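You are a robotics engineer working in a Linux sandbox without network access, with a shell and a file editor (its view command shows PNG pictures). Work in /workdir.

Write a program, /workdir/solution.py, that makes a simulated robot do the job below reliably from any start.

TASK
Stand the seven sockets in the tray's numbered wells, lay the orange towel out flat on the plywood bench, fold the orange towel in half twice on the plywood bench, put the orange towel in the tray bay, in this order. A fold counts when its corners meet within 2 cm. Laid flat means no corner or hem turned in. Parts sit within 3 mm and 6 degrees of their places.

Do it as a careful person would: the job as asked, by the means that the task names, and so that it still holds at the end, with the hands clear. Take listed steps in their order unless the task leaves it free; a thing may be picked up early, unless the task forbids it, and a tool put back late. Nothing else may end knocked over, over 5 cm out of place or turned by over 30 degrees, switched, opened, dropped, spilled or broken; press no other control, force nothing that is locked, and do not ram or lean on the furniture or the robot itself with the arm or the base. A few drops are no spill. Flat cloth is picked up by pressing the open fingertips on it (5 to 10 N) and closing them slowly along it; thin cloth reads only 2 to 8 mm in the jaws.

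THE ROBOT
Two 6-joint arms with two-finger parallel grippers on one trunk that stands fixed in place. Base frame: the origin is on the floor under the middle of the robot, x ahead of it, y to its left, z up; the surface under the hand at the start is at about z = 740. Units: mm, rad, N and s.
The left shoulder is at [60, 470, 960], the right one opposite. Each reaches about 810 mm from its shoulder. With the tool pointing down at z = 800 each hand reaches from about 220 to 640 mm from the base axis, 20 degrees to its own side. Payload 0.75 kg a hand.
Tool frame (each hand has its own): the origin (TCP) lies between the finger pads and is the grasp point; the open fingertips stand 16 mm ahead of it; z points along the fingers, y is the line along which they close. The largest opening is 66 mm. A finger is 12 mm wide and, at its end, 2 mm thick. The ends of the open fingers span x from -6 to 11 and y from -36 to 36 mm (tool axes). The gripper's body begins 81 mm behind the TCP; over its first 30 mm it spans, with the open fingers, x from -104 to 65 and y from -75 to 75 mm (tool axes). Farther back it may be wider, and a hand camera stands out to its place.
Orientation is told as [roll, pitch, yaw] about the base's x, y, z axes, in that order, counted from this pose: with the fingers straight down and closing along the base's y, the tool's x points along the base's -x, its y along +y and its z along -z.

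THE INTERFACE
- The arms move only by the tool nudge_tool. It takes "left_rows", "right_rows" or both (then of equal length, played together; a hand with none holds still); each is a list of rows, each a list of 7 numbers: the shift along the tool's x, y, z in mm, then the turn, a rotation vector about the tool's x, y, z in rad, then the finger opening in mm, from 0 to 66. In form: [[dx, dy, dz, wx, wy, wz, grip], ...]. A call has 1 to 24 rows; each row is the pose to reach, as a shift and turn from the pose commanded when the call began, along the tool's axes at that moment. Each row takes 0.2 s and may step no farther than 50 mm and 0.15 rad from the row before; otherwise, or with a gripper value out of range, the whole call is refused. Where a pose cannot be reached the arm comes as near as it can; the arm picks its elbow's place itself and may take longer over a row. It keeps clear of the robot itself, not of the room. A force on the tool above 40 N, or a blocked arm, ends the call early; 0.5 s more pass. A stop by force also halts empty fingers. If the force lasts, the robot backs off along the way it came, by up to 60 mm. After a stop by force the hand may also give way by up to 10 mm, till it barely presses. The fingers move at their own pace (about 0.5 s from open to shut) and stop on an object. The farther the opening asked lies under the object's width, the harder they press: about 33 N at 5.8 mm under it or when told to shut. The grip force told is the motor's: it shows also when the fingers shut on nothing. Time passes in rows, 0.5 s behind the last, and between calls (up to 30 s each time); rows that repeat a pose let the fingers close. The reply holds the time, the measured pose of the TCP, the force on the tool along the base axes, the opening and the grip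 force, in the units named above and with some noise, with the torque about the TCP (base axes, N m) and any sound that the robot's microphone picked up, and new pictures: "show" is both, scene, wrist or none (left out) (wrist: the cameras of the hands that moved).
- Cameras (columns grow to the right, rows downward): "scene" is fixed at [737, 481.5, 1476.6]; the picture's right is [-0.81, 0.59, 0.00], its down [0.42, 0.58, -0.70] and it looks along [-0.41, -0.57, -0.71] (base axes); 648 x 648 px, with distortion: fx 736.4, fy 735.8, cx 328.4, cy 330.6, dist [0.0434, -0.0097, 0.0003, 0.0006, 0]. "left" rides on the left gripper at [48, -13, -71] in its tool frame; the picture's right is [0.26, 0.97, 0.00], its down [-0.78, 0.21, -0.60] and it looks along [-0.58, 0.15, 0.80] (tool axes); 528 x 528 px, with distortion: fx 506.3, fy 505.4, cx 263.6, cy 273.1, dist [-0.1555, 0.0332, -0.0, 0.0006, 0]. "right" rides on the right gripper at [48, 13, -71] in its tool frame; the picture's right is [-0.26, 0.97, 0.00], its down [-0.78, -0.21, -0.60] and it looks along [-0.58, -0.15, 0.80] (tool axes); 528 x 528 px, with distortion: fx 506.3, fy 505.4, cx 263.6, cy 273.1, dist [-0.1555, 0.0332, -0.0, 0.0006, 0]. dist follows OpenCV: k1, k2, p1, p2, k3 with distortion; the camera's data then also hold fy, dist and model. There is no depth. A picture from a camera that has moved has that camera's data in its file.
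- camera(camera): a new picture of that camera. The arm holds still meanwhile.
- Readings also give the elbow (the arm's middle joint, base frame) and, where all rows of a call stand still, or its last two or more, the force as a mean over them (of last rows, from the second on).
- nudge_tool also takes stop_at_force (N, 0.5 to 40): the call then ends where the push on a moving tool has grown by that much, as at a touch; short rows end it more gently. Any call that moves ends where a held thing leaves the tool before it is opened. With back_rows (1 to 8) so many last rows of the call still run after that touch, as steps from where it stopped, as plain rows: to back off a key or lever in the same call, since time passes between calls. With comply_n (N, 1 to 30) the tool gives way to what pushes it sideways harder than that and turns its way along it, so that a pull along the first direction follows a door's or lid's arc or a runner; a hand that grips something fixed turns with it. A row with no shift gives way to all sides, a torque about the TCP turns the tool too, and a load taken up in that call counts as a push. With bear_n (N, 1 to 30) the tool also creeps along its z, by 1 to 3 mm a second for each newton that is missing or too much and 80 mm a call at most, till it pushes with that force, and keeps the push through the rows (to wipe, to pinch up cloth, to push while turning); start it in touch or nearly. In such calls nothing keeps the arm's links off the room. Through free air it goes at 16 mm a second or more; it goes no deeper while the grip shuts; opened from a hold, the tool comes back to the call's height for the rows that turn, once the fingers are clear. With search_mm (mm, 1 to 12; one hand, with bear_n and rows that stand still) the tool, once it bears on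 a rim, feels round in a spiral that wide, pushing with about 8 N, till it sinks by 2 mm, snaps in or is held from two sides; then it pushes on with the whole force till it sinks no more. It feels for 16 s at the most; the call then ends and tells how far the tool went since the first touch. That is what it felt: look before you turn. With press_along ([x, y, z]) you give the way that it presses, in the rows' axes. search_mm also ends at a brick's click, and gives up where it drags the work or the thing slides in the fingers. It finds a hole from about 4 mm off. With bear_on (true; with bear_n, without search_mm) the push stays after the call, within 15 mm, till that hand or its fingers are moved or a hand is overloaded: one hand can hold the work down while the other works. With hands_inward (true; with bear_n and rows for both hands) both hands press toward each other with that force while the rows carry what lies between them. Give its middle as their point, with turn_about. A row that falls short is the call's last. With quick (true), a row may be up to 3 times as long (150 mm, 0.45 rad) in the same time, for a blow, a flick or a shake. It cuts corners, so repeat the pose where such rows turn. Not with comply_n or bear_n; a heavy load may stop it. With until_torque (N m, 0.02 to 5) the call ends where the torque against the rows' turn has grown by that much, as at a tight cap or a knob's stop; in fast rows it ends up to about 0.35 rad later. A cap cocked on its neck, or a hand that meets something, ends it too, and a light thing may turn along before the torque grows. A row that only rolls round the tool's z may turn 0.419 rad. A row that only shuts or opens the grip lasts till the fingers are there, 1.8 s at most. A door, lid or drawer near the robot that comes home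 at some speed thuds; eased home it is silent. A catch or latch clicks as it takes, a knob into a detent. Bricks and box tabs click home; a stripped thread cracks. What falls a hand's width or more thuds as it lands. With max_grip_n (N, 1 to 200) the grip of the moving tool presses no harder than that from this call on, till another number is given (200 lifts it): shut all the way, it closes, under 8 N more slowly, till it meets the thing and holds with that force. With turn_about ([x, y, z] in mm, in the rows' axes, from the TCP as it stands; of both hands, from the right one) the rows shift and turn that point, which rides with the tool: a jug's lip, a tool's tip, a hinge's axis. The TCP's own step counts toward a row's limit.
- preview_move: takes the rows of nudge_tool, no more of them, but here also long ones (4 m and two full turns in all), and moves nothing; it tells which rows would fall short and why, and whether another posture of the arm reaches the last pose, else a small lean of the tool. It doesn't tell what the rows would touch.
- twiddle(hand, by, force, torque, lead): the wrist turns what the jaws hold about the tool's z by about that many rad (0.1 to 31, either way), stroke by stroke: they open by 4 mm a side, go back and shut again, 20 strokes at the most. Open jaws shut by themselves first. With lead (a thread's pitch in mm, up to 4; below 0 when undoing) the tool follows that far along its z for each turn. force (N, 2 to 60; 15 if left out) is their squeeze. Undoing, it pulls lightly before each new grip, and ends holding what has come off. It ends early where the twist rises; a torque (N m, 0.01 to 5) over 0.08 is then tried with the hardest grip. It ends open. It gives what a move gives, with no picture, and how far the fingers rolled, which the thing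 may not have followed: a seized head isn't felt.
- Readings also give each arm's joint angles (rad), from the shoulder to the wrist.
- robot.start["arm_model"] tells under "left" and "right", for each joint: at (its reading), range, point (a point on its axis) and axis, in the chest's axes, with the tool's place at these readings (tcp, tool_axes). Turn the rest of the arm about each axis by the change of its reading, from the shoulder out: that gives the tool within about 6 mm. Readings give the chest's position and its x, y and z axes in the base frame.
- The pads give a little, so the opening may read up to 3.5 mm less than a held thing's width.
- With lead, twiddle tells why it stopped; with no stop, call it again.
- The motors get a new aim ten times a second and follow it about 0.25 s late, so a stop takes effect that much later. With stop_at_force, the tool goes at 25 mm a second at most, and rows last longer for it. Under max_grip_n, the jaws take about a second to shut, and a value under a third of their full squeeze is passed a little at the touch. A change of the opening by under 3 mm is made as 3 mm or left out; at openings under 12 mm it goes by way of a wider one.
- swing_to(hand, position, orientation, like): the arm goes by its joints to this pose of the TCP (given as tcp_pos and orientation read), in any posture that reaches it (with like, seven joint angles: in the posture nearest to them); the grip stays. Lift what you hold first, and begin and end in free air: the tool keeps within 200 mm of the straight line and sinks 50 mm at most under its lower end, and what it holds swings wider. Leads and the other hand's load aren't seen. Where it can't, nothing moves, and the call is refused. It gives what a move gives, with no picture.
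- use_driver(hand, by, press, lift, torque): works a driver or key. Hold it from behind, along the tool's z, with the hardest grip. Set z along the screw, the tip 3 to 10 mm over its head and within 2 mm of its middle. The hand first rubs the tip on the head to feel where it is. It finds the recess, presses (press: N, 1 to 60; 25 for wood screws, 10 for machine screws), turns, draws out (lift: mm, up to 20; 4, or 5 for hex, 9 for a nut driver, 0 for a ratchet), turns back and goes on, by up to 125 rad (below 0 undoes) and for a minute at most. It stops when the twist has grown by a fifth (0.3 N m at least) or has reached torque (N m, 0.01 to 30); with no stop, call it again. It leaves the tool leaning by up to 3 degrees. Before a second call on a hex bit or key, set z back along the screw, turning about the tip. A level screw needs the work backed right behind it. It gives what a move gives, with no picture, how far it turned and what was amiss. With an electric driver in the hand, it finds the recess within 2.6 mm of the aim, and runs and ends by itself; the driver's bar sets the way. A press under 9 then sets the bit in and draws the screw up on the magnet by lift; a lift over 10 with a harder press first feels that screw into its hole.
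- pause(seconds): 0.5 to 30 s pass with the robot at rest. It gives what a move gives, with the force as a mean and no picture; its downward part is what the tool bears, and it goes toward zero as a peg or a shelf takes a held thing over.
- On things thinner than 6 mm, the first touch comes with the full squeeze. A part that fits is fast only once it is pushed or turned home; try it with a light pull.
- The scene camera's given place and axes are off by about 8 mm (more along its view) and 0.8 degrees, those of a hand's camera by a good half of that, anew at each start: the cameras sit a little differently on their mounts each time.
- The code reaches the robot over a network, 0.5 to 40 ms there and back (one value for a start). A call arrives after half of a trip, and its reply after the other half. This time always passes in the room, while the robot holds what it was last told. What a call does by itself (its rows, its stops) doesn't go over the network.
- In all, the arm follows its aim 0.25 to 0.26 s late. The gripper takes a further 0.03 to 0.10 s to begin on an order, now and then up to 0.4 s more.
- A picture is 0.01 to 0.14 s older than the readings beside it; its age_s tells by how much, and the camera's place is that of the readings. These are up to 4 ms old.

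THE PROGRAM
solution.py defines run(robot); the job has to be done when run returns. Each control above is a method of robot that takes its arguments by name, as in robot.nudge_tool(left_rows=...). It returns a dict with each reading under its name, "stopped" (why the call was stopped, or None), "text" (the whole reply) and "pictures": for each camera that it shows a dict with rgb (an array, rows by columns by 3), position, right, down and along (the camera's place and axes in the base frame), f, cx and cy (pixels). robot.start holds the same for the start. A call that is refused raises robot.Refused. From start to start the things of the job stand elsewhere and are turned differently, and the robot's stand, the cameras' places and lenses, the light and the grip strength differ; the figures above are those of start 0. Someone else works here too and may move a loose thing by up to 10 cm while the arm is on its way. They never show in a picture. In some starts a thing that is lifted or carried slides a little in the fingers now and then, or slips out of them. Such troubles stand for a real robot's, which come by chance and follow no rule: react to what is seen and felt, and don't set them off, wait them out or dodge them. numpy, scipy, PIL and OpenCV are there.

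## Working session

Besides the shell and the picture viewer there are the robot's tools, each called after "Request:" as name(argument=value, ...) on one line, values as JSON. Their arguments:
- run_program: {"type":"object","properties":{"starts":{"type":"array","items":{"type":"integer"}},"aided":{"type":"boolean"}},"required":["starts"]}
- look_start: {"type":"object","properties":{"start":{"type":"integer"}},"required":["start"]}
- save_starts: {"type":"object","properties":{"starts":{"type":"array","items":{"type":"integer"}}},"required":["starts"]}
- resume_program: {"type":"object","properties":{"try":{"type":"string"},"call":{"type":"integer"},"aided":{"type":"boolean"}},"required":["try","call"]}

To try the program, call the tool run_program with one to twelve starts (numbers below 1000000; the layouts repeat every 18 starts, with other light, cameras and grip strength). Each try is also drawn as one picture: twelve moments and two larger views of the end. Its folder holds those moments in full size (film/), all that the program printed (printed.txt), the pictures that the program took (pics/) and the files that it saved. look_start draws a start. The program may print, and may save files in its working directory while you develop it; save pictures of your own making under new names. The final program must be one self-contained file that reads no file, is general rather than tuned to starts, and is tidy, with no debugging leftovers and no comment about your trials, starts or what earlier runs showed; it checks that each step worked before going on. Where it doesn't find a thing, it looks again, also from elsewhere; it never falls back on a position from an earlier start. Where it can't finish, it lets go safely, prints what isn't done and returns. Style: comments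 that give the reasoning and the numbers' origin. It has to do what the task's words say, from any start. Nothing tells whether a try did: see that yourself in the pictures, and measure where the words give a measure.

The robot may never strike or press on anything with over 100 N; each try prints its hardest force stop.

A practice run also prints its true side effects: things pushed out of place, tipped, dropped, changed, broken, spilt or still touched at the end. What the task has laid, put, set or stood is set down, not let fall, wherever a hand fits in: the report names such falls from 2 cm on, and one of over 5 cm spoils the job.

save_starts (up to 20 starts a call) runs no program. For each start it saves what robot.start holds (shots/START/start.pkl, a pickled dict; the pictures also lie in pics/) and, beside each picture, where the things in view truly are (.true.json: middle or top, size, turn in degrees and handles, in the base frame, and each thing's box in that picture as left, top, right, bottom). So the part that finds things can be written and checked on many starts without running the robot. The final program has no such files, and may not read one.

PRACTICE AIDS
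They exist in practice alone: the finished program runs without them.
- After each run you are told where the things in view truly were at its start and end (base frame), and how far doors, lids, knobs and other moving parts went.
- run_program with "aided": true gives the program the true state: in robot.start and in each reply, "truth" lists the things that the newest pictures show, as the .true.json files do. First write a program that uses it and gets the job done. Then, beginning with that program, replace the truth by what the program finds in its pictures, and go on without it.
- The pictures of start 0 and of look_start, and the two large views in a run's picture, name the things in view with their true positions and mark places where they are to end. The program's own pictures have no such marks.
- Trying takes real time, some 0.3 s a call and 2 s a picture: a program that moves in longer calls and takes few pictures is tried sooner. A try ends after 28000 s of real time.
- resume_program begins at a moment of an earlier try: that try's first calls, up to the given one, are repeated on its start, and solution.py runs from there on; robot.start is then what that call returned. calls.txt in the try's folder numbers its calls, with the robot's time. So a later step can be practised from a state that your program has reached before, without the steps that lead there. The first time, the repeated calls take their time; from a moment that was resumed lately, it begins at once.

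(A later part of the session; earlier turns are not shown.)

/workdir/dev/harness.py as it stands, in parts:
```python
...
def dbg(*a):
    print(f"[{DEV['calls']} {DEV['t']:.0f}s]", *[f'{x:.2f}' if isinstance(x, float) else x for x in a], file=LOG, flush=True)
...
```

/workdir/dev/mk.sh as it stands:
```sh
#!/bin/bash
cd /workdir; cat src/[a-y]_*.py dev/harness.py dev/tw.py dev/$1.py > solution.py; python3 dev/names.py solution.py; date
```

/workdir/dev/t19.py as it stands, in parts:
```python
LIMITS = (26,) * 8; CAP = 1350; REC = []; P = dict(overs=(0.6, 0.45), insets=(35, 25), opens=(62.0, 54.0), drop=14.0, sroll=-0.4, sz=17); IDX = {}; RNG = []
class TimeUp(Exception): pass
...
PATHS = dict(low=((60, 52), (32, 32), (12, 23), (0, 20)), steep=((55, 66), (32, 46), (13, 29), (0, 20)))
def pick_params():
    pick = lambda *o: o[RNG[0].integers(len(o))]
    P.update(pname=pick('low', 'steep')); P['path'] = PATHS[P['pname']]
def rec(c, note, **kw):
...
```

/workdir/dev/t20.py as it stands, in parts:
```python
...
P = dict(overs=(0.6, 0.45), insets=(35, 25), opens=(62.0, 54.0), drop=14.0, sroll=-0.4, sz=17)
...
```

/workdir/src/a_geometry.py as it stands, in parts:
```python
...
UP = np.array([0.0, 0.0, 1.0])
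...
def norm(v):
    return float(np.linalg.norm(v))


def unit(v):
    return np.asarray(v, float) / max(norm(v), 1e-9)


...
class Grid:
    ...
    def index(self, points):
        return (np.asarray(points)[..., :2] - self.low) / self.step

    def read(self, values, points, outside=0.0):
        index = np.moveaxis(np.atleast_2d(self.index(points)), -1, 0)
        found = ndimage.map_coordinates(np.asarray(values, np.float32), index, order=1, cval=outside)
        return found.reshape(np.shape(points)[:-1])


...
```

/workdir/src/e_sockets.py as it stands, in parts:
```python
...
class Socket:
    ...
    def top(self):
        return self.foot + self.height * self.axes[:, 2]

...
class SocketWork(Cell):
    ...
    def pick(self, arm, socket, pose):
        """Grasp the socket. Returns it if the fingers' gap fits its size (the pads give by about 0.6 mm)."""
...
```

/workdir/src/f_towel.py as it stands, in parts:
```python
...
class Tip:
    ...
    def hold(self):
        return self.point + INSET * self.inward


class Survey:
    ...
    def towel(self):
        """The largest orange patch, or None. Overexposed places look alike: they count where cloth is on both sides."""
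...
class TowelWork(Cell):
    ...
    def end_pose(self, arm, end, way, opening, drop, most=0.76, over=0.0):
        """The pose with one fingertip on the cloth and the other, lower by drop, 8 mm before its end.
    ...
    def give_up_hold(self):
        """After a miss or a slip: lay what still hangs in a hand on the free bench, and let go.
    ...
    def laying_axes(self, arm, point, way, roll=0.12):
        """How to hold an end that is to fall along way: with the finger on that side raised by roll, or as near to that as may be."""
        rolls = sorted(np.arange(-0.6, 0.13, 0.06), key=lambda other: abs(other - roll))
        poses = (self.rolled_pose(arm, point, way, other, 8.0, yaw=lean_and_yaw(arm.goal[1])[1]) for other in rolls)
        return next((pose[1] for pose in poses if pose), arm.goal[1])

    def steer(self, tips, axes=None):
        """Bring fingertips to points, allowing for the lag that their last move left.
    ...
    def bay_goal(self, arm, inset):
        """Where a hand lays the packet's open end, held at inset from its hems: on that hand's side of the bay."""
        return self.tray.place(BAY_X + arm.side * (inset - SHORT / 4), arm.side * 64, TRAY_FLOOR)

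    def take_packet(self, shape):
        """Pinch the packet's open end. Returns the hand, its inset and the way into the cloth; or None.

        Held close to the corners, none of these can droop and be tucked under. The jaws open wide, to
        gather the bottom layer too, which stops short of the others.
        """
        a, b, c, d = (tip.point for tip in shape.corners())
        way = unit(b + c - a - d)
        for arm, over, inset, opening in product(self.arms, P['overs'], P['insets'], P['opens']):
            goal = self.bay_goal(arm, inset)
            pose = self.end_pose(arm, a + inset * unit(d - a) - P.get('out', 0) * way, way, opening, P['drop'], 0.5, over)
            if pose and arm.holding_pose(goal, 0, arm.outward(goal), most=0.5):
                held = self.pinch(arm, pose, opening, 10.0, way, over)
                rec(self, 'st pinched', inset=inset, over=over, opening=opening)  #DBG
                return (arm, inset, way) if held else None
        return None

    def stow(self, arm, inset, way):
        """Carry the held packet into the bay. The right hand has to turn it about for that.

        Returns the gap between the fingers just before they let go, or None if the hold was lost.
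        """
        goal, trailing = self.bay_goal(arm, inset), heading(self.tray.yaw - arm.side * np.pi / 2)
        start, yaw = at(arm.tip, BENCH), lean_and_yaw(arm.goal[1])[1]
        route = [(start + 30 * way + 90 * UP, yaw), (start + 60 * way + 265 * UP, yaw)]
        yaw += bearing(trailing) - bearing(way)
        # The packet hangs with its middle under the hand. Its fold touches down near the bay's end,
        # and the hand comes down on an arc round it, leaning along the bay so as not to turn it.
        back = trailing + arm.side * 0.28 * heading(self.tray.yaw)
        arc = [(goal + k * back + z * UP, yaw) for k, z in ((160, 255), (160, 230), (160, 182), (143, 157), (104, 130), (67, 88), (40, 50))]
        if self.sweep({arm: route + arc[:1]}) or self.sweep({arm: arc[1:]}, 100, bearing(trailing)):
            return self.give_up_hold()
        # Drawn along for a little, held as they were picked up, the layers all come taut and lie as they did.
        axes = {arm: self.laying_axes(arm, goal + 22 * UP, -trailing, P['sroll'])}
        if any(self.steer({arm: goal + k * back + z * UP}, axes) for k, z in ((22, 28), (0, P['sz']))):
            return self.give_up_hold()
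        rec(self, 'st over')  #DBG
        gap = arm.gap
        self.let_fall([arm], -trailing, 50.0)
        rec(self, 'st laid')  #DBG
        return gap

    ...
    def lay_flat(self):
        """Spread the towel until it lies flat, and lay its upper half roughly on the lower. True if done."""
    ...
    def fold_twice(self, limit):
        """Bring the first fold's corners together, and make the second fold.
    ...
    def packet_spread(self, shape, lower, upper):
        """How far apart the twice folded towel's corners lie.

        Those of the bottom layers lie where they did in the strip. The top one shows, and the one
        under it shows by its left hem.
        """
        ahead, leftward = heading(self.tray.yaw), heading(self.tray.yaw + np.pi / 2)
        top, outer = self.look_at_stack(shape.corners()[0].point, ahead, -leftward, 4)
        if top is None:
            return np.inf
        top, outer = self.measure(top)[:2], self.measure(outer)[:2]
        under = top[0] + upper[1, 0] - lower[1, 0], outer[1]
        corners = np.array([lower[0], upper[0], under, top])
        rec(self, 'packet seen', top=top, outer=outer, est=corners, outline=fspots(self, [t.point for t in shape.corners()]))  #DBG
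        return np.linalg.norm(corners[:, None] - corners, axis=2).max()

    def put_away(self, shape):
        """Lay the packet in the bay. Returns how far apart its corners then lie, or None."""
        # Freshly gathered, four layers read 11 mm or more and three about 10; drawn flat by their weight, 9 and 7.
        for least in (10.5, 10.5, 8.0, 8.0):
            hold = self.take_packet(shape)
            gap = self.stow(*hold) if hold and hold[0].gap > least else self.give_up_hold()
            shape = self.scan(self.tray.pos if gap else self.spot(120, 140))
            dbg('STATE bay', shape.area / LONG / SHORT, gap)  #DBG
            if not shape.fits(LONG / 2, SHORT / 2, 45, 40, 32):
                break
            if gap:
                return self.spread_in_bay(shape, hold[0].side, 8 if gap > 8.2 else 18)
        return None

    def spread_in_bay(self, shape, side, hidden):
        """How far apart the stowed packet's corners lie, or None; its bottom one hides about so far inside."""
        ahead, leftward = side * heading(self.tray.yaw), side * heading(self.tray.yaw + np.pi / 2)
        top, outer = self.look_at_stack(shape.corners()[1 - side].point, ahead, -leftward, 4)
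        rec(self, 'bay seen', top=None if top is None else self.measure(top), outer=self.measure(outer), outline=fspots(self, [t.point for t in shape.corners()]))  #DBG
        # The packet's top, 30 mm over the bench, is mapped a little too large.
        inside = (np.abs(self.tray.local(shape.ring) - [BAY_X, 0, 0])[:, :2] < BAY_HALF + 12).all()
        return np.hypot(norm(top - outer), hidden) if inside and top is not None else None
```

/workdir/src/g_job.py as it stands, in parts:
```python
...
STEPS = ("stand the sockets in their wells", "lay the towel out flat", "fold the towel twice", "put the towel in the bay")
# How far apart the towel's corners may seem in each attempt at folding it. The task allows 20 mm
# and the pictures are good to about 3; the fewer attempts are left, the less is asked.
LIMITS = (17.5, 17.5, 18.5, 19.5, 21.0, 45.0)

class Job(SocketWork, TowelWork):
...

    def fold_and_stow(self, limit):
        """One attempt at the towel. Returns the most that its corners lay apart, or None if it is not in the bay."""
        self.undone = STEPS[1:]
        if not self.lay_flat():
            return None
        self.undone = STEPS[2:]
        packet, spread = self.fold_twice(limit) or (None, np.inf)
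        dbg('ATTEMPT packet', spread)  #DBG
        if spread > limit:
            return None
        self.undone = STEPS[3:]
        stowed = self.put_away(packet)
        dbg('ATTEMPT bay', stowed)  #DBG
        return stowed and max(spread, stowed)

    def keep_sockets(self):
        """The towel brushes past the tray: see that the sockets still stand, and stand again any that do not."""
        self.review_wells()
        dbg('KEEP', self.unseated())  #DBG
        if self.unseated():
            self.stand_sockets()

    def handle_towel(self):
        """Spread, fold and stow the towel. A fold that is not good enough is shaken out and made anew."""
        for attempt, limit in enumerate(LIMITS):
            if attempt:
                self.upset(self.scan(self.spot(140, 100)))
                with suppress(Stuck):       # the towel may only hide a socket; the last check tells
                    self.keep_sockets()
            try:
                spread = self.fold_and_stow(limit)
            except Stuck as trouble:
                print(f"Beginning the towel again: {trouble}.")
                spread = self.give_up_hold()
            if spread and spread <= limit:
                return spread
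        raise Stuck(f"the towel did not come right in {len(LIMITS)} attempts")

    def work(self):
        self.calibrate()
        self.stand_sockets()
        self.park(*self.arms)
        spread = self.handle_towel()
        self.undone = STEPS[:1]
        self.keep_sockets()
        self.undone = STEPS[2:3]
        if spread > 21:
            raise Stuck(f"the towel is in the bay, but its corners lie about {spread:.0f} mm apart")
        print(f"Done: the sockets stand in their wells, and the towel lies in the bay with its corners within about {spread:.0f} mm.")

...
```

Request:
resume_program(try="049_start146", call=396, aided=true)

```text
start 146: the program ran to its end; ended at 802 s after 52 calls; force stops 1, the hardest at 40 N; side effects: none; picture: runs/059_start146/film.png
truly, at the start (base frame, mm): eleven millimetre socket middle [325.0, -57.0, 758.0], turned 30.0 degrees; thirteen millimetre socket middle [354.0, 191.0, 759.0], turned 61.0 degrees; fifteen millimetre socket middle [308.0, 195.0, 760.0], turned 0.0 degrees; seventeen millimetre socket middle [377.0, 263.0, 760.0], turned -69.0 degrees; nineteen millimetre socket middle [338.0, 6.0, 761.0], turned 1.0 degrees; twenty-two millimetre socket middle [383.0, 71.0, 762.0], turned 100.0 degrees; twenty-four millimetre socket middle [395.0, -58.0, 762.0], turned -160.0 degrees; orange towel middle [556.0, -116.0, 761.0], its own corners [[589.0, -135.0, 743.0], [633.0, -26.0, 743.0], [396.0, -118.0, 745.0], [583.0, -251.0, 743.0]], 27% lying open; plywood bench top [650.0, 10.0, 740.0], turned 90.0 degrees; tray bay top [577.0, 173.0, 748.0], turned -90.0 degrees; call-out tray middle [552.0, 173.0, 760.0], turned -90.0 degrees; red tape gun middle [508.0, 419.0, 769.0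], turned 2.0 degrees
truly, at the end (base frame, mm): eleven millimetre socket middle [452.0, 294.0, 766.0], turned 70.0 degrees; thirteen millimetre socket middle [452.0, 264.0, 767.0], turned 43.0 degrees; fifteen millimetre socket middle [452.0, 229.0, 768.0], turned 8.0 degrees; seventeen millimetre socket middle [452.0, 192.0, 768.0], turned -72.0 degrees; nineteen millimetre socket middle [452.0, 153.0, 769.0], turned 19.0 degrees; twenty-two millimetre socket middle [453.0, 108.0, 770.0], turned 97.0 degrees; twenty-four millimetre socket middle [452.0, 63.0, 770.0], turned -146.0 degrees; orange towel middle [581.0, 137.0, 764.0], its own corners [[510.0, 254.0, 765.0], [510.0, 261.0, 758.0], [516.0, 252.0, 751.0], [471.0, 74.0, 787.0]], 32% lying open; plywood bench top [650.0, 10.0, 740.0], turned 90.0 degrees; tray bay top [578.0, 173.0, 748.0], turned -90.0 degrees; call-out tray middle [552.0, 173.0, 760.0], turned -90.0 degrees; blue t-shirt middle [527.0, -592.0, 768.0], its own corners (two of the hem, then the upper outer ends) [[441.0, -593.0, 741.0], [552.0, -556.0, 741.0], [426.0, -733.0, 748.0], [479.0, -472.0, 741.0]], the middle of its top edge [669.0, -656.0, 742.0], 21% lying open
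truly, parts that move: brown carton right bottom flap turns from 90 (shut) to 0 (open) degrees: -0 at the start, -0 to -0 on the way, -0 at the end; brown carton back bottom flap turns from 90 (shut) to 0 (open) degrees: 0 at the start, 0 to 0 on the way, 0 at the end; brown carton right wall turns from 90 (shut) to 0 (open) degrees: 2 at the start, 2 to 2 on the way, 2 at the end; brown carton back wall turns from 90 (shut) to 0 (open) degrees: 178 at the start, 178 to 178 on the way, 178 at the end; brown carton right top flap turns from 90 (shut) to 0 (open) degrees: -0 at the start, -0 to -0 on the way, -0 at the end
{'base': '049_start146', 'call': 396, 'sz': 22, 'opens': [54.0], 'out': 8}
start [[43,31,3],[47,23,9],[42,23,17],[45,35,20]] tip [68,58,163] g 65.5 S=12 
st pinched [[57,46,11],[63,48,21],[65,42,32],[66,49,30]] tip [80,61,9] g 9.2 S=9 {'inset': 35.0, 'over': 0.6, 'opening': 54.0}
st pinched [[67,41,3],[66,44,18],[65,41,31],[72,49,29]] tip [88,58,8] g 10.1 S=11 {'inset': 35.0, 'over': 0.6, 'opening': 54.0}
st pinched [[75,38,3],[72,40,14],[71,34,28],[74,42,27]] tip [96,57,8] g 10.5 S=9 {'inset': 35.0, 'over': 0.6, 'opening': 54.0}
st over [[169,-46,47],[213,-216,32],[212,-219,57],[219,-206,56]] tip [238,-208,32] g 7.3 S=178 
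st laid [[169,-46,47],[214,-224,11],[208,-233,18],[208,-226,25]] tip [240,-229,99] g 49.8 S=191 
RESULT None
```

Request:
resume_program(try="049_start146", call=396, aided=true)

```text
start 146: the program ran to its end; ended at 738 s after 22 calls; force stops 0; side effects: none; picture: runs/060_start146/film.png
truly, at the start (base frame, mm): eleven millimetre socket middle [325.0, -57.0, 758.0], turned 30.0 degrees; thirteen millimetre socket middle [354.0, 191.0, 759.0], turned 61.0 degrees; fifteen millimetre socket middle [308.0, 195.0, 760.0], turned 0.0 degrees; seventeen millimetre socket middle [377.0, 263.0, 760.0], turned -69.0 degrees; nineteen millimetre socket middle [338.0, 6.0, 761.0], turned 1.0 degrees; twenty-two millimetre socket middle [383.0, 71.0, 762.0], turned 100.0 degrees; twenty-four millimetre socket middle [395.0, -58.0, 762.0], turned -160.0 degrees; orange towel middle [556.0, -116.0, 761.0], its own corners [[589.0, -135.0, 743.0], [633.0, -26.0, 743.0], [396.0, -118.0, 745.0], [583.0, -251.0, 743.0]], 27% lying open; plywood bench top [650.0, 10.0, 740.0], turned 90.0 degrees; tray bay top [577.0, 173.0, 748.0], turned -90.0 degrees; call-out tray middle [552.0, 173.0, 760.0], turned -90.0 degrees; red tape gun middle [508.0, 419.0, 769.0], turned 2.0 degrees
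truly, at the end (base frame, mm): eleven millimetre socket middle [452.0, 294.0, 766.0], turned 70.0 degrees; thirteen millimetre socket middle [452.0, 264.0, 767.0], turned 43.0 degrees; seventeen millimetre socket middle [452.0, 192.0, 768.0], turned -72.0 degrees; nineteen millimetre socket middle [452.0, 153.0, 769.0], turned 19.0 degrees; twenty-two millimetre socket middle [453.0, 108.0, 770.0], turned 97.0 degrees; twenty-four millimetre socket middle [452.0, 63.0, 770.0], turned -146.0 degrees; orange towel middle [572.0, 172.0, 763.0], its own corners [[521.0, 277.0, 766.0], [522.0, 291.0, 757.0], [522.0, 286.0, 751.0], [521.0, 264.0, 751.0]], 24% lying open; plywood bench top [650.0, 10.0, 740.0], turned 90.0 degrees; tray bay top [577.0, 173.0, 748.0], turned -90.0 degrees; call-out tray middle [552.0, 173.0, 760.0], turned -90.0 degrees; red tape gun middle [508.0, 419.0, 769.0], turned 2.0 degrees; blue t-shirt middle [527.0, -592.0, 768.0], its own corners (two of the hem, then the upper outer ends) [[441.0, -593.0, 741.0], [552.0, -556.0, 741.0], [426.0, -733.0, 748.0], [479.0, -472.0, 741.0]], the middle of its top edge [669.0, -656.0, 742.0], 21% lying open
truly, parts that move: brown carton right bottom flap turns from 90 (shut) to 0 (open) degrees: -0 at the start, -0 to -0 on the way, -0 at the end; brown carton back bottom flap turns from 90 (shut) to 0 (open) degrees: 0 at the start, 0 to 0 on the way, 0 at the end; brown carton right wall turns from 90 (shut) to 0 (open) degrees: 2 at the start, 2 to 2 on the way, 2 at the end; brown carton back wall turns from 90 (shut) to 0 (open) degrees: 178 at the start, 178 to 178 on the way, 178 at the end; brown carton right top flap turns from 90 (shut) to 0 (open) degrees: -0 at the start, -0 to -0 on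 the way, -0 at the end; brown carton back top flap turns from 90 (shut) to 0 (open) degrees: 0 at the start, 0 to 0 on the way, 0 at the end
{'base': '049_start146', 'call': 396, 'sz': 20, 'sroll': 0.0}
start [[43,31,3],[47,23,9],[42,23,17],[45,35,20]] tip [68,58,163] g 65.5 S=12 
st pinched [[59,57,6],[56,60,13],[55,49,20],[53,60,38]] tip [81,76,9] g 12.0 S=11 {'inset': 35.0, 'over': 0.6, 'opening': 62.0}
st over [[215,-219,30],[214,-216,40],[213,-218,58],[210,-200,64]] tip [237,-206,31] g 9.9 S=20 
st laid [[219,-236,11],[220,-258,11],[220,-263,17],[219,-249,26]] tip [237,-230,95] g 50.2 S=27 
top [219,-248,32] outer [220,-262,32]
bay seen [[219,-236,11],[220,-258,11],[220,-263,17],[219,-249,26]] tip [246,-240,167] g 65.9 S=27 
RESULT 16.132265804901664
```

```bash
cd /workdir; python3 - <<'EOF'
import json
B=dict(base='049_start146',call=396)
json.dump([dict(B,sz=32,sroll=-0.55,out=-5),dict(B,sz=32,sroll=-0.55,out=4),dict(base='049_start151',call=559,sz=32,sroll=-0.55)],open('dev/queue.json','w'))
EOF
```

```text
(no output)
```

Request:
resume_program(try="049_start146", call=396, aided=true)

```text
start 146: the program ran to its end; ended at 740 s after 22 calls; force stops 0; side effects: none; picture: runs/061_start146/film.png
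truly, at the start (base frame, mm): eleven millimetre socket middle [325.0, -57.0, 758.0], turned 30.0 degrees; thirteen millimetre socket middle [354.0, 191.0, 759.0], turned 61.0 degrees; fifteen millimetre socket middle [308.0, 195.0, 760.0], turned 0.0 degrees; seventeen millimetre socket middle [377.0, 263.0, 760.0], turned -69.0 degrees; nineteen millimetre socket middle [338.0, 6.0, 761.0], turned 1.0 degrees; twenty-two millimetre socket middle [383.0, 71.0, 762.0], turned 100.0 degrees; twenty-four millimetre socket middle [395.0, -58.0, 762.0], turned -160.0 degrees; orange towel middle [556.0, -116.0, 761.0], its own corners [[589.0, -135.0, 743.0], [633.0, -26.0, 743.0], [396.0, -118.0, 745.0], [583.0, -251.0, 743.0]], 27% lying open; plywood bench top [650.0, 10.0, 740.0], turned 90.0 degrees; tray bay top [577.0, 173.0, 748.0], turned -90.0 degrees; call-out tray middle [552.0, 173.0, 760.0], turned -90.0 degrees; red tape gun middle [508.0, 419.0, 769.0], turned 2.0 degrees
truly, at the end (base frame, mm): eleven millimetre socket middle [452.0, 294.0, 766.0], turned 70.0 degrees; thirteen millimetre socket middle [452.0, 264.0, 767.0], turned 43.0 degrees; fifteen millimetre socket middle [452.0, 229.0, 768.0], turned 8.0 degrees; seventeen millimetre socket middle [452.0, 192.0, 768.0], turned -72.0 degrees; nineteen millimetre socket middle [452.0, 153.0, 769.0], turned 19.0 degrees; twenty-two millimetre socket middle [453.0, 108.0, 770.0], turned 97.0 degrees; twenty-four millimetre socket middle [452.0, 63.0, 770.0], turned -146.0 degrees; orange towel middle [571.0, 172.0, 761.0], its own corners [[512.0, 280.0, 767.0], [512.0, 294.0, 759.0], [520.0, 285.0, 753.0], [511.0, 276.0, 751.0]], 26% lying open; plywood bench top [650.0, 10.0, 740.0],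 turned 90.0 degrees; tray bay top [578.0, 173.0, 748.0], turned -90.0 degrees; call-out tray middle [552.0, 173.0, 760.0], turned -90.0 degrees; red tape gun middle [508.0, 419.0, 769.0], turned 2.0 degrees; blue t-shirt middle [527.0, -592.0, 768.0], its own corners (two of the hem, then the upper outer ends) [[441.0, -593.0, 741.0], [552.0, -556.0, 741.0], [426.0, -733.0, 748.0], [479.0, -472.0, 741.0]], the middle of its top edge [669.0, -656.0, 742.0], 21% lying open
truly, parts that move: brown carton right bottom flap turns from 90 (shut) to 0 (open) degrees: -0 at the start, -0 to -0 on the way, -0 at the end; brown carton back bottom flap turns from 90 (shut) to 0 (open) degrees: 0 at the start, 0 to 0 on the way, 0 at the end; brown carton right wall turns from 90 (shut) to 0 (open) degrees: 2 at the start, 2 to 2 on the way, 2 at the end; brown carton back wall turns from 90 (shut) to 0 (open) degrees: 178 at the start, 178 to 178 on the way, 178 at the end; brown carton right top flap turns from 90 (shut) to 0 (open) degrees: -0 at the start, -0 to -0 on the way, -0 at the end
{'base': '049_start146', 'call': 396, 'sz': 32, 'sroll': -0.55, 'out': -5}
start [[43,31,3],[47,23,9],[42,23,17],[45,35,20]] tip [68,58,163] g 65.5 S=12 
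st pinched [[49,66,3],[54,63,4],[52,51,7],[48,60,45]] tip [81,78,7] g 17.6 S=15 {'inset': 35.0, 'over': 0.6, 'opening': 62.0}
st over [[209,-225,32],[214,-220,43],[211,-229,44],[209,-222,83]] tip [238,-207,40] g 11.8 S=9 
st laid [[209,-248,11],[218,-257,13],[210,-266,19],[210,-252,27]] tip [238,-228,108] g 50.0 S=18 
top [211,-253,32] outer [210,-266,32]
bay seen [[209,-248,11],[218,-257,13],[210,-266,19],[210,-252,27]] tip [236,-243,167] g 65.9 S=18 
RESULT 15.724185193516332
```

Request:
resume_program(try="049_start146", call=396, aided=true)

```text
start 146: the program ran to its end; ended at 739 s after 22 calls; force stops 0; side effects: none; picture: runs/062_start146/film.png
truly, at the start (base frame, mm): eleven millimetre socket middle [325.0, -57.0, 758.0], turned 30.0 degrees; thirteen millimetre socket middle [354.0, 191.0, 759.0], turned 61.0 degrees; fifteen millimetre socket middle [308.0, 195.0, 760.0], turned 0.0 degrees; seventeen millimetre socket middle [377.0, 263.0, 760.0], turned -69.0 degrees; nineteen millimetre socket middle [338.0, 6.0, 761.0], turned 1.0 degrees; twenty-two millimetre socket middle [383.0, 71.0, 762.0], turned 100.0 degrees; twenty-four millimetre socket middle [395.0, -58.0, 762.0], turned -160.0 degrees; orange towel middle [556.0, -116.0, 761.0], its own corners [[589.0, -135.0, 743.0], [633.0, -26.0, 743.0], [396.0, -118.0, 745.0], [583.0, -251.0, 743.0]], 27% lying open; plywood bench top [650.0, 10.0, 740.0], turned 90.0 degrees; tray bay top [577.0, 173.0, 748.0], turned -90.0 degrees; call-out tray middle [552.0, 173.0, 760.0], turned -90.0 degrees; red tape gun middle [508.0, 419.0, 769.0], turned 2.0 degrees
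truly, at the end (base frame, mm): eleven millimetre socket middle [452.0, 294.0, 766.0], turned 70.0 degrees; thirteen millimetre socket middle [452.0, 264.0, 767.0], turned 43.0 degrees; seventeen millimetre socket middle [452.0, 192.0, 768.0], turned -72.0 degrees; nineteen millimetre socket middle [452.0, 153.0, 769.0], turned 19.0 degrees; twenty-two millimetre socket middle [453.0, 108.0, 770.0], turned 97.0 degrees; twenty-four millimetre socket middle [452.0, 63.0, 770.0], turned -146.0 degrees; orange towel middle [566.0, 166.0, 762.0], its own corners [[521.0, 276.0, 768.0], [521.0, 287.0, 762.0], [524.0, 286.0, 755.0], [519.0, 280.0, 751.0]], 25% lying open; plywood bench top [650.0, 10.0, 740.0], turned 90.0 degrees; tray bay top [578.0, 173.0, 748.0], turned -90.0 degrees; call-out tray middle [552.0, 173.0, 760.0], turned -90.0 degrees; red tape gun middle [508.0, 419.0, 769.0], turned 2.0 degrees; blue t-shirt middle [527.0, -592.0, 768.0], its own corners (two of the hem, then the upper outer ends) [[441.0, -593.0, 741.0], [552.0, -556.0, 741.0], [426.0, -733.0, 748.0], [479.0, -472.0, 741.0]], the middle of its top edge [669.0, -656.0, 742.0], 21% lying open
truly, parts that move: brown carton right bottom flap turns from 90 (shut) to 0 (open) degrees: -0 at the start, -0 to -0 on the way, -0 at the end; brown carton back bottom flap turns from 90 (shut) to 0 (open) degrees: 0 at the start, 0 to 0 on the way, 0 at the end; brown carton right wall turns from 90 (shut) to 0 (open) degrees: 2 at the start, 2 to 2 on the way, 2 at the end; brown carton back wall turns from 90 (shut) to 0 (open) degrees: 178 at the start, 178 to 178 on the way, 178 at the end; brown carton right top flap turns from 90 (shut) to 0 (open) degrees: -0 at the start, -0 to -0 on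 the way, -0 at the end
{'base': '049_start146', 'call': 396, 'sz': 32, 'sroll': -0.55, 'out': 4}
start [[43,31,3],[47,23,9],[42,23,17],[45,35,20]] tip [68,58,163] g 65.5 S=12 
st pinched [[53,57,3],[60,52,14],[62,41,42],[56,56,37]] tip [81,71,8] g 13.0 S=18 {'inset': 35.0, 'over': 0.6, 'opening': 62.0}
st over [[214,-220,33],[218,-222,50],[223,-235,79],[216,-222,71]] tip [239,-208,40] g 10.5 S=17 
st laid [[217,-252,11],[222,-258,15],[219,-259,22],[219,-248,28]] tip [238,-229,108] g 50.0 S=11 
top [218,-248,32] outer [218,-258,32]
bay seen [[217,-252,11],[222,-258,15],[219,-259,22],[219,-248,28]] tip [243,-235,167] g 65.9 S=11 
RESULT 12.80624847486568
```

```bash
cd /workdir; python3 - <<'EOF'
s=open('src/f_towel.py').read()
def sub(old,new):
    global s
    assert s.count(old)==1,(s.count(old),old)
    s=s.replace(old,new)
sub("""        for arm, over, inset, opening in product(self.arms, P['overs'], P['insets'], P['opens']):
            goal = self.bay_goal(arm, inset)
            pose = self.end_pose(arm, a + inset * unit(d - a) - P.get('out', 0) * way, way, opening, P['drop'], 0.5, over)""",
"""        for arm, over, opening, inset in product(self.arms, (0.6, 0.45), (62.0, 56.0), (35, 25)):
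            goal = self.bay_goal(arm, inset)
            pose = self.end_pose(arm, a + inset * unit(d - a), way, opening, 14.0, 0.5, over)""")
sub("""        # Drawn along for a little, held as they were picked up, the layers all come taut and lie as they did.
        axes = {arm: self.laying_axes(arm, goal + 22 * UP, -trailing, P['sroll'])}
        if any(self.steer({arm: goal + k * back + z * UP}, axes) for k, z in ((22, 28), (0, P['sz']))):""",
"""        # Drawn along for a little, held as they were picked up, the layers all come taut and lie as they did.
        # The held end stays just high enough for the bottom layer to unfurl before it meets the floor.
        axes = {arm: self.laying_axes(arm, goal + 30 * UP, -trailing, -0.55)}
        if any(self.steer({arm: goal + k * back + z * UP}, axes) for k, z in ((22, 34), (0, 31))):""")
sub("(67, 88), (40, 50))]","(67, 88), (42, 56))]")
sub("""        under = top[0] + upper[1, 0] - lower[1, 0], outer[1]
        corners = np.array([lower[0], upper[0], under, top])
""","""        corners = np.array([lower[0], upper[0], (top[0] + upper[1, 0] - lower[1, 0], outer[1]), top])
        if corners[:, 0].min() > outer[0]:      # some layer has that outermost hem
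            corners[2, 0] = outer[0]
        corners = np.maximum(corners, outer)
""")
sub("""                return self.spread_in_bay(shape, hold[0].side, 8 if gap > 8.2 else 18)
""","""                spread = self.spread_in_bay(shape, hold[0].side)
                return spread if gap > 8.2 else max(spread, 20.0)       # the bottom layer, which does not show, may have slipped
""")
sub('''    def spread_in_bay(self, shape, side, hidden):
        """How far apart the stowed packet's corners lie, or None; its bottom one hides about so far inside."""''','''    def spread_in_bay(self, shape, side):
        """How far apart the corners of the packet lie, which are on this side of the bay (1: left)."""''')
sub("return np.hypot(norm(top - outer), hidden) if inside and top is not None else None","return max(norm(top - outer), 10.0) if inside and top is not None else np.inf      # the bottom corner hides about 10 mm inside")
sub('''Returns how far apart its corners then lie, or None."""
        # Freshly''','''Returns how far apart its corners then lie: infinite if it is not there."""
        # Freshly''')
sub("""may have slipped
        return None""","""may have slipped
        return np.inf""")
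open('src/f_towel.py','w').write(s)
s=open('src/g_job.py').read()
sub("LIMITS = (17.5, 17.5, 18.5, 19.5, 21.0, 45.0)","LIMITS = (18.0, 18.5, 19.0, 20.0, 22.0, 45.0)")
sub("and the pictures are good to about 3;","and the pictures are good to about 2;")
old=s[s.index("    def fold_and_stow("):s.index("    def keep_sockets(")]
sub(old,'''    def fold_and_stow(self, limit):
        """One attempt at the towel. Returns the most that its corners lay apart: infinite if it is not in the bay."""
        self.undone = STEPS[1:]
        if not self.lay_flat():
            return np.inf
        self.undone = STEPS[2:]
        packet, spread = self.fold_twice(limit) or (None, np.inf)
        dbg('ATTEMPT packet', spread)  #DBG
        if spread > limit:
            return np.inf
        self.undone = STEPS[3:]
        stowed = self.put_away(packet)
        dbg('ATTEMPT bay', stowed)  #DBG
        return max(spread, stowed)

''')
sub("""            try:
                spread = self.fold_and_stow(limit)
            except Stuck as trouble:
                print(f"Beginning the towel again: {trouble}.")
                spread = self.give_up_hold()
            if spread and spread <= limit:
                return spread
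""","""            try:
                spread = self.fold_and_stow(limit)
                if spread <= limit:
                    return spread
            except Stuck as trouble:
                print(f"Beginning the towel again: {trouble}.")
                self.give_up_hold()
""")
sub("if spread > 21:","if spread > 20:")
open('src/g_job.py','w').write(s)
s=open('dev/t19.py').read()
import re
s=s.replace("LIMITS = (26,) * 8; CAP = 1350","LIMITS = (23,) * 8; CAP = 1400")
s=re.sub(r"P = dict\(overs.*?sz=17\)","P = {}",s,flags=re.S)
s=s.replace("P.update(pname=pick('low', 'steep')); P['path'] = PATHS[P['pname']]","pass")
open('dev/t19.py','w').write(s)
EOF
grep -n "P\[\|P\.get" src/*.py; dev/mk.sh t19 && python3 -c "import solution"; cat dev/m5.py
```

```text
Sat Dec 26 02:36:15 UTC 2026
from mock import *
for ck in ('047_start115','047_start105','048_start121','047_start101','047_start91','048_start125'):
  c=make(X,ck); print(ck,c.tray.pos); c.hems=np.array([45.,45]); RNG[:]=[np.random.default_rng(1)]; pick_params(); DEV['t']=0; n=len(REC)
  script=[(2,22,290,434),(50,30,290,434),(50,38,165,434),(45,28,145,434),(42,24,145,217),(190,-250,145,217)]
  c.scan=lambda near: rect(c,*script.pop(0))
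  cs=[(np.array([[50,38],[50,472.]]),np.array([[76,34],[96,468.]])),(np.array([[45,38],[47,472.]]),np.array([[50,29],[44,461.]]))]
  c.strip_corners=lambda sh: cs.pop(0)
  c.look_at_stack=lambda near,a,b,l:(near+5*a+10*b,near)
  S.IDX.update(lower=np.array([0,1]),upper=np.array([3,2]))
  c.handle_towel(); print(round(DEV['t']),[(r['note'],r.get('part') or r.get('upper') if r['note'] in('st pinched','f1 drawn') else '') for r in REC[n:]])
  for r in REC[n:]:
    if r['note'] in('st pinched','st over','f2 over'): print('   ',r['note'],r['tips'].round().tolist(),[a[:,2].round(2).tolist() for a in r['axes']])
```

```bash
cd /workdir; wc -l src/*.py; cat dev/mk.sh; cat dev/t19.py; cat dev/mock.py; cat dev/m5.py
```

```text
   285 src/a_geometry.py
   250 src/b_arm.py
   204 src/c_tray.py
   142 src/d_cell.py
   530 src/e_sockets.py
   917 src/f_towel.py
    86 src/g_job.py
  2414 total
#!/bin/bash
cd /workdir; cat src/[a-y]_*.py dev/harness.py dev/tw.py dev/$1.py > solution.py; python3 dev/names.py solution.py; date
LIMITS = (23,) * 8; CAP = 1400; REC = []; P = {}; IDX = {}; RNG = []
class TimeUp(Exception): pass
def fspots(c, Q): q = c.tray.local(np.array(Q)); return np.c_[q[:, 0] + 250, -TRAY_HALF[1] - q[:, 1], q[:, 2]]
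PATHS = dict(low=((60, 52), (32, 32), (12, 23), (0, 20)), steep=((55, 66), (32, 46), (13, 29), (0, 20)))
def pick_params():
    pick = lambda *o: o[RNG[0].integers(len(o))]
    pass
def rec(c, note, **kw):
    if note == 'f1 start': pick_params()
    T = fspots(c, tell(c, note))
    if note == 'f1 drawn':
        z = np.argsort(T[:, 2]); IDX.update(lower=z[:2][np.argsort(T[z[:2], 1])], upper=z[2:][np.argsort(T[z[2:], 1])])
    REC.append(dict(note=note, call=DEV['calls'], t=DEV['t'], T=T, idx=dict(IDX), tips=fspots(c, [a.tip for a in c.arms]), axes=[a.pose[1] for a in c.arms], gaps=[a.gap for a in c.arms], P=dict(P), **kw))
    pickle.dump(REC, open('rec.pkl', 'wb')); return T
class X(Job):
    def spread(self, shape):
        if DEV['t'] > CAP - 60: raise TimeUp
        return super().spread(shape)
    def upset(self, shape):
        if DEV['t'] > CAP - 280: raise TimeUp
        return super().upset(shape)
def experiment(robot):
    c = X(robot); c.calibrate(); RNG.append(np.random.default_rng(int(abs(robot.start['left_tcp_pos'][0]) * 10 + abs(robot.start['right_tcp_pos'][1]) * 1000))); pick_params()
    try: c.stand_sockets()
    except Stuck as e: dbg('STUCK', e)
    c.park(*c.arms); checkpoint(c, 'sockets'); c.look_scene(); report_sockets(c); errors = 0
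    while errors < 2:
        try:
            c.handle_towel(); dbg('DONE'); c.keep_sockets(); c.upset(c.scan(c.tray.pos))
        except TimeUp: break
        except Exception as e:
            dbg('STUCK', traceback.format_exc()); errors += 1; c.give_up_hold()
    c.give_up_hold(); c.park(*c.arms); tell(c, 'END'); report_sockets(c)
# dry run of solution.py with a perfect robot and synthetic towel outlines
import sys, os, pickle, numpy as np
os.makedirs('/tmp/mock', exist_ok=True); os.chdir('/tmp/mock'); sys.path.insert(0, '/workdir')
import solution as S
from solution import *
def make(cls, ck='043_start67'):
    n, st, tr = pickle.load(open(f'/workdir/runs/{ck}/ck_sockets.pkl', 'rb'))
    c = object.__new__(cls); c.__dict__.update({k: thaw(v) for k, v in st.items()}); c.arms = (c.left, c.right); DEV['truth'] = tr
    c.steps = []; c.let_go_at = []; c.random = np.random.default_rng(0); c.loose = []; c.mirages = []
    g = Grid(c.spot(-90, 700), c.spot(560, -330), 1.0); c.shirt = (g, np.zeros(g.shape, bool)); c.g = g
    d = pickle.load(open(f'/workdir/runs/{ck}/views.pkl', 'rb'))[-3]
    v = object.__new__(View); v.__dict__.update(d); v.rgb = cv2.imdecode(d['png'], 1); n = v.rgb.shape[0]; v.edge_maps = {}; v.free = np.ones((n, n), bool)
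    def play(paths, grips=None, **o):
        for arm, path in paths.items():
            for p in path:
                if not arm.reaches(*p, slack=0): print('   unreachable', arm.name, c.measure(p[0]).round(), sys._getframe(1).f_code.co_name); break
            g = np.broadcast_to((grips or {}).get(arm, arm.grip), len(path))[-1]
            arm.command = arm.read = arm.read_pose(*path[-1]); arm.grip = float(g); arm.gap = max(float(g), 9.0)
        DEV['t'] += 0.2 * max(len(p) for p in paths.values()) + 0.5; DEV['calls'] += 1
    c.play = play; c.look = lambda arm: v; c.look_scene = lambda: v; c.wait = lambda s: None; c.v = v
    return c
def rect(c, x0, y0, w, l, corners=None):
    q = c.tray.local(c.g.points(BENCH)); x, y = q[..., 0] + 250, -TRAY_HALF[1] - q[..., 1]
    T = DEV['truth']['call-out tray']['centre']
    DEV['truth']['orange towel']['own_corners'] = [[T[0] - 250 + a, T[1] - 145 - b, 745] for a, b in corners or ((x0, y0), (x0, y0 + l), (x0 + w, y0 + l), (x0 + w, y0))]
    return Shape(c.g, (x > x0) & (x < x0 + w) & (y > y0) & (y < y0 + l), [c.v])
from mock import *
for ck in ('047_start115','047_start105','048_start121','047_start101','047_start91','048_start125'):
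  c=make(X,ck); print(ck,c.tray.pos); c.hems=np.array([45.,45]); RNG[:]=[np.random.default_rng(1)]; pick_params(); DEV['t']=0; n=len(REC)
  script=[(2,22,290,434),(50,30,290,434),(50,38,165,434),(45,28,145,434),(42,24,145,217),(190,-250,145,217)]
  c.scan=lambda near: rect(c,*script.pop(0))
  cs=[(np.array([[50,38],[50,472.]]),np.array([[76,34],[96,468.]])),(np.array([[45,38],[47,472.]]),np.array([[50,29],[44,461.]]))]
  c.strip_corners=lambda sh: cs.pop(0)
  c.look_at_stack=lambda near,a,b,l:(near+5*a+10*b,near)
  S.IDX.update(lower=np.array([0,1]),upper=np.array([3,2]))
  c.handle_towel(); print(round(DEV['t']),[(r['note'],r.get('part') or r.get('upper') if r['note'] in('st pinched','f1 drawn') else '') for r in REC[n:]])
  for r in REC[n:]:
    if r['note'] in('st pinched','st over','f2 over'): print('   ',r['note'],r['tips'].round().tolist(),[a[:,2].round(2).tolist() for a in r['axes']])
```

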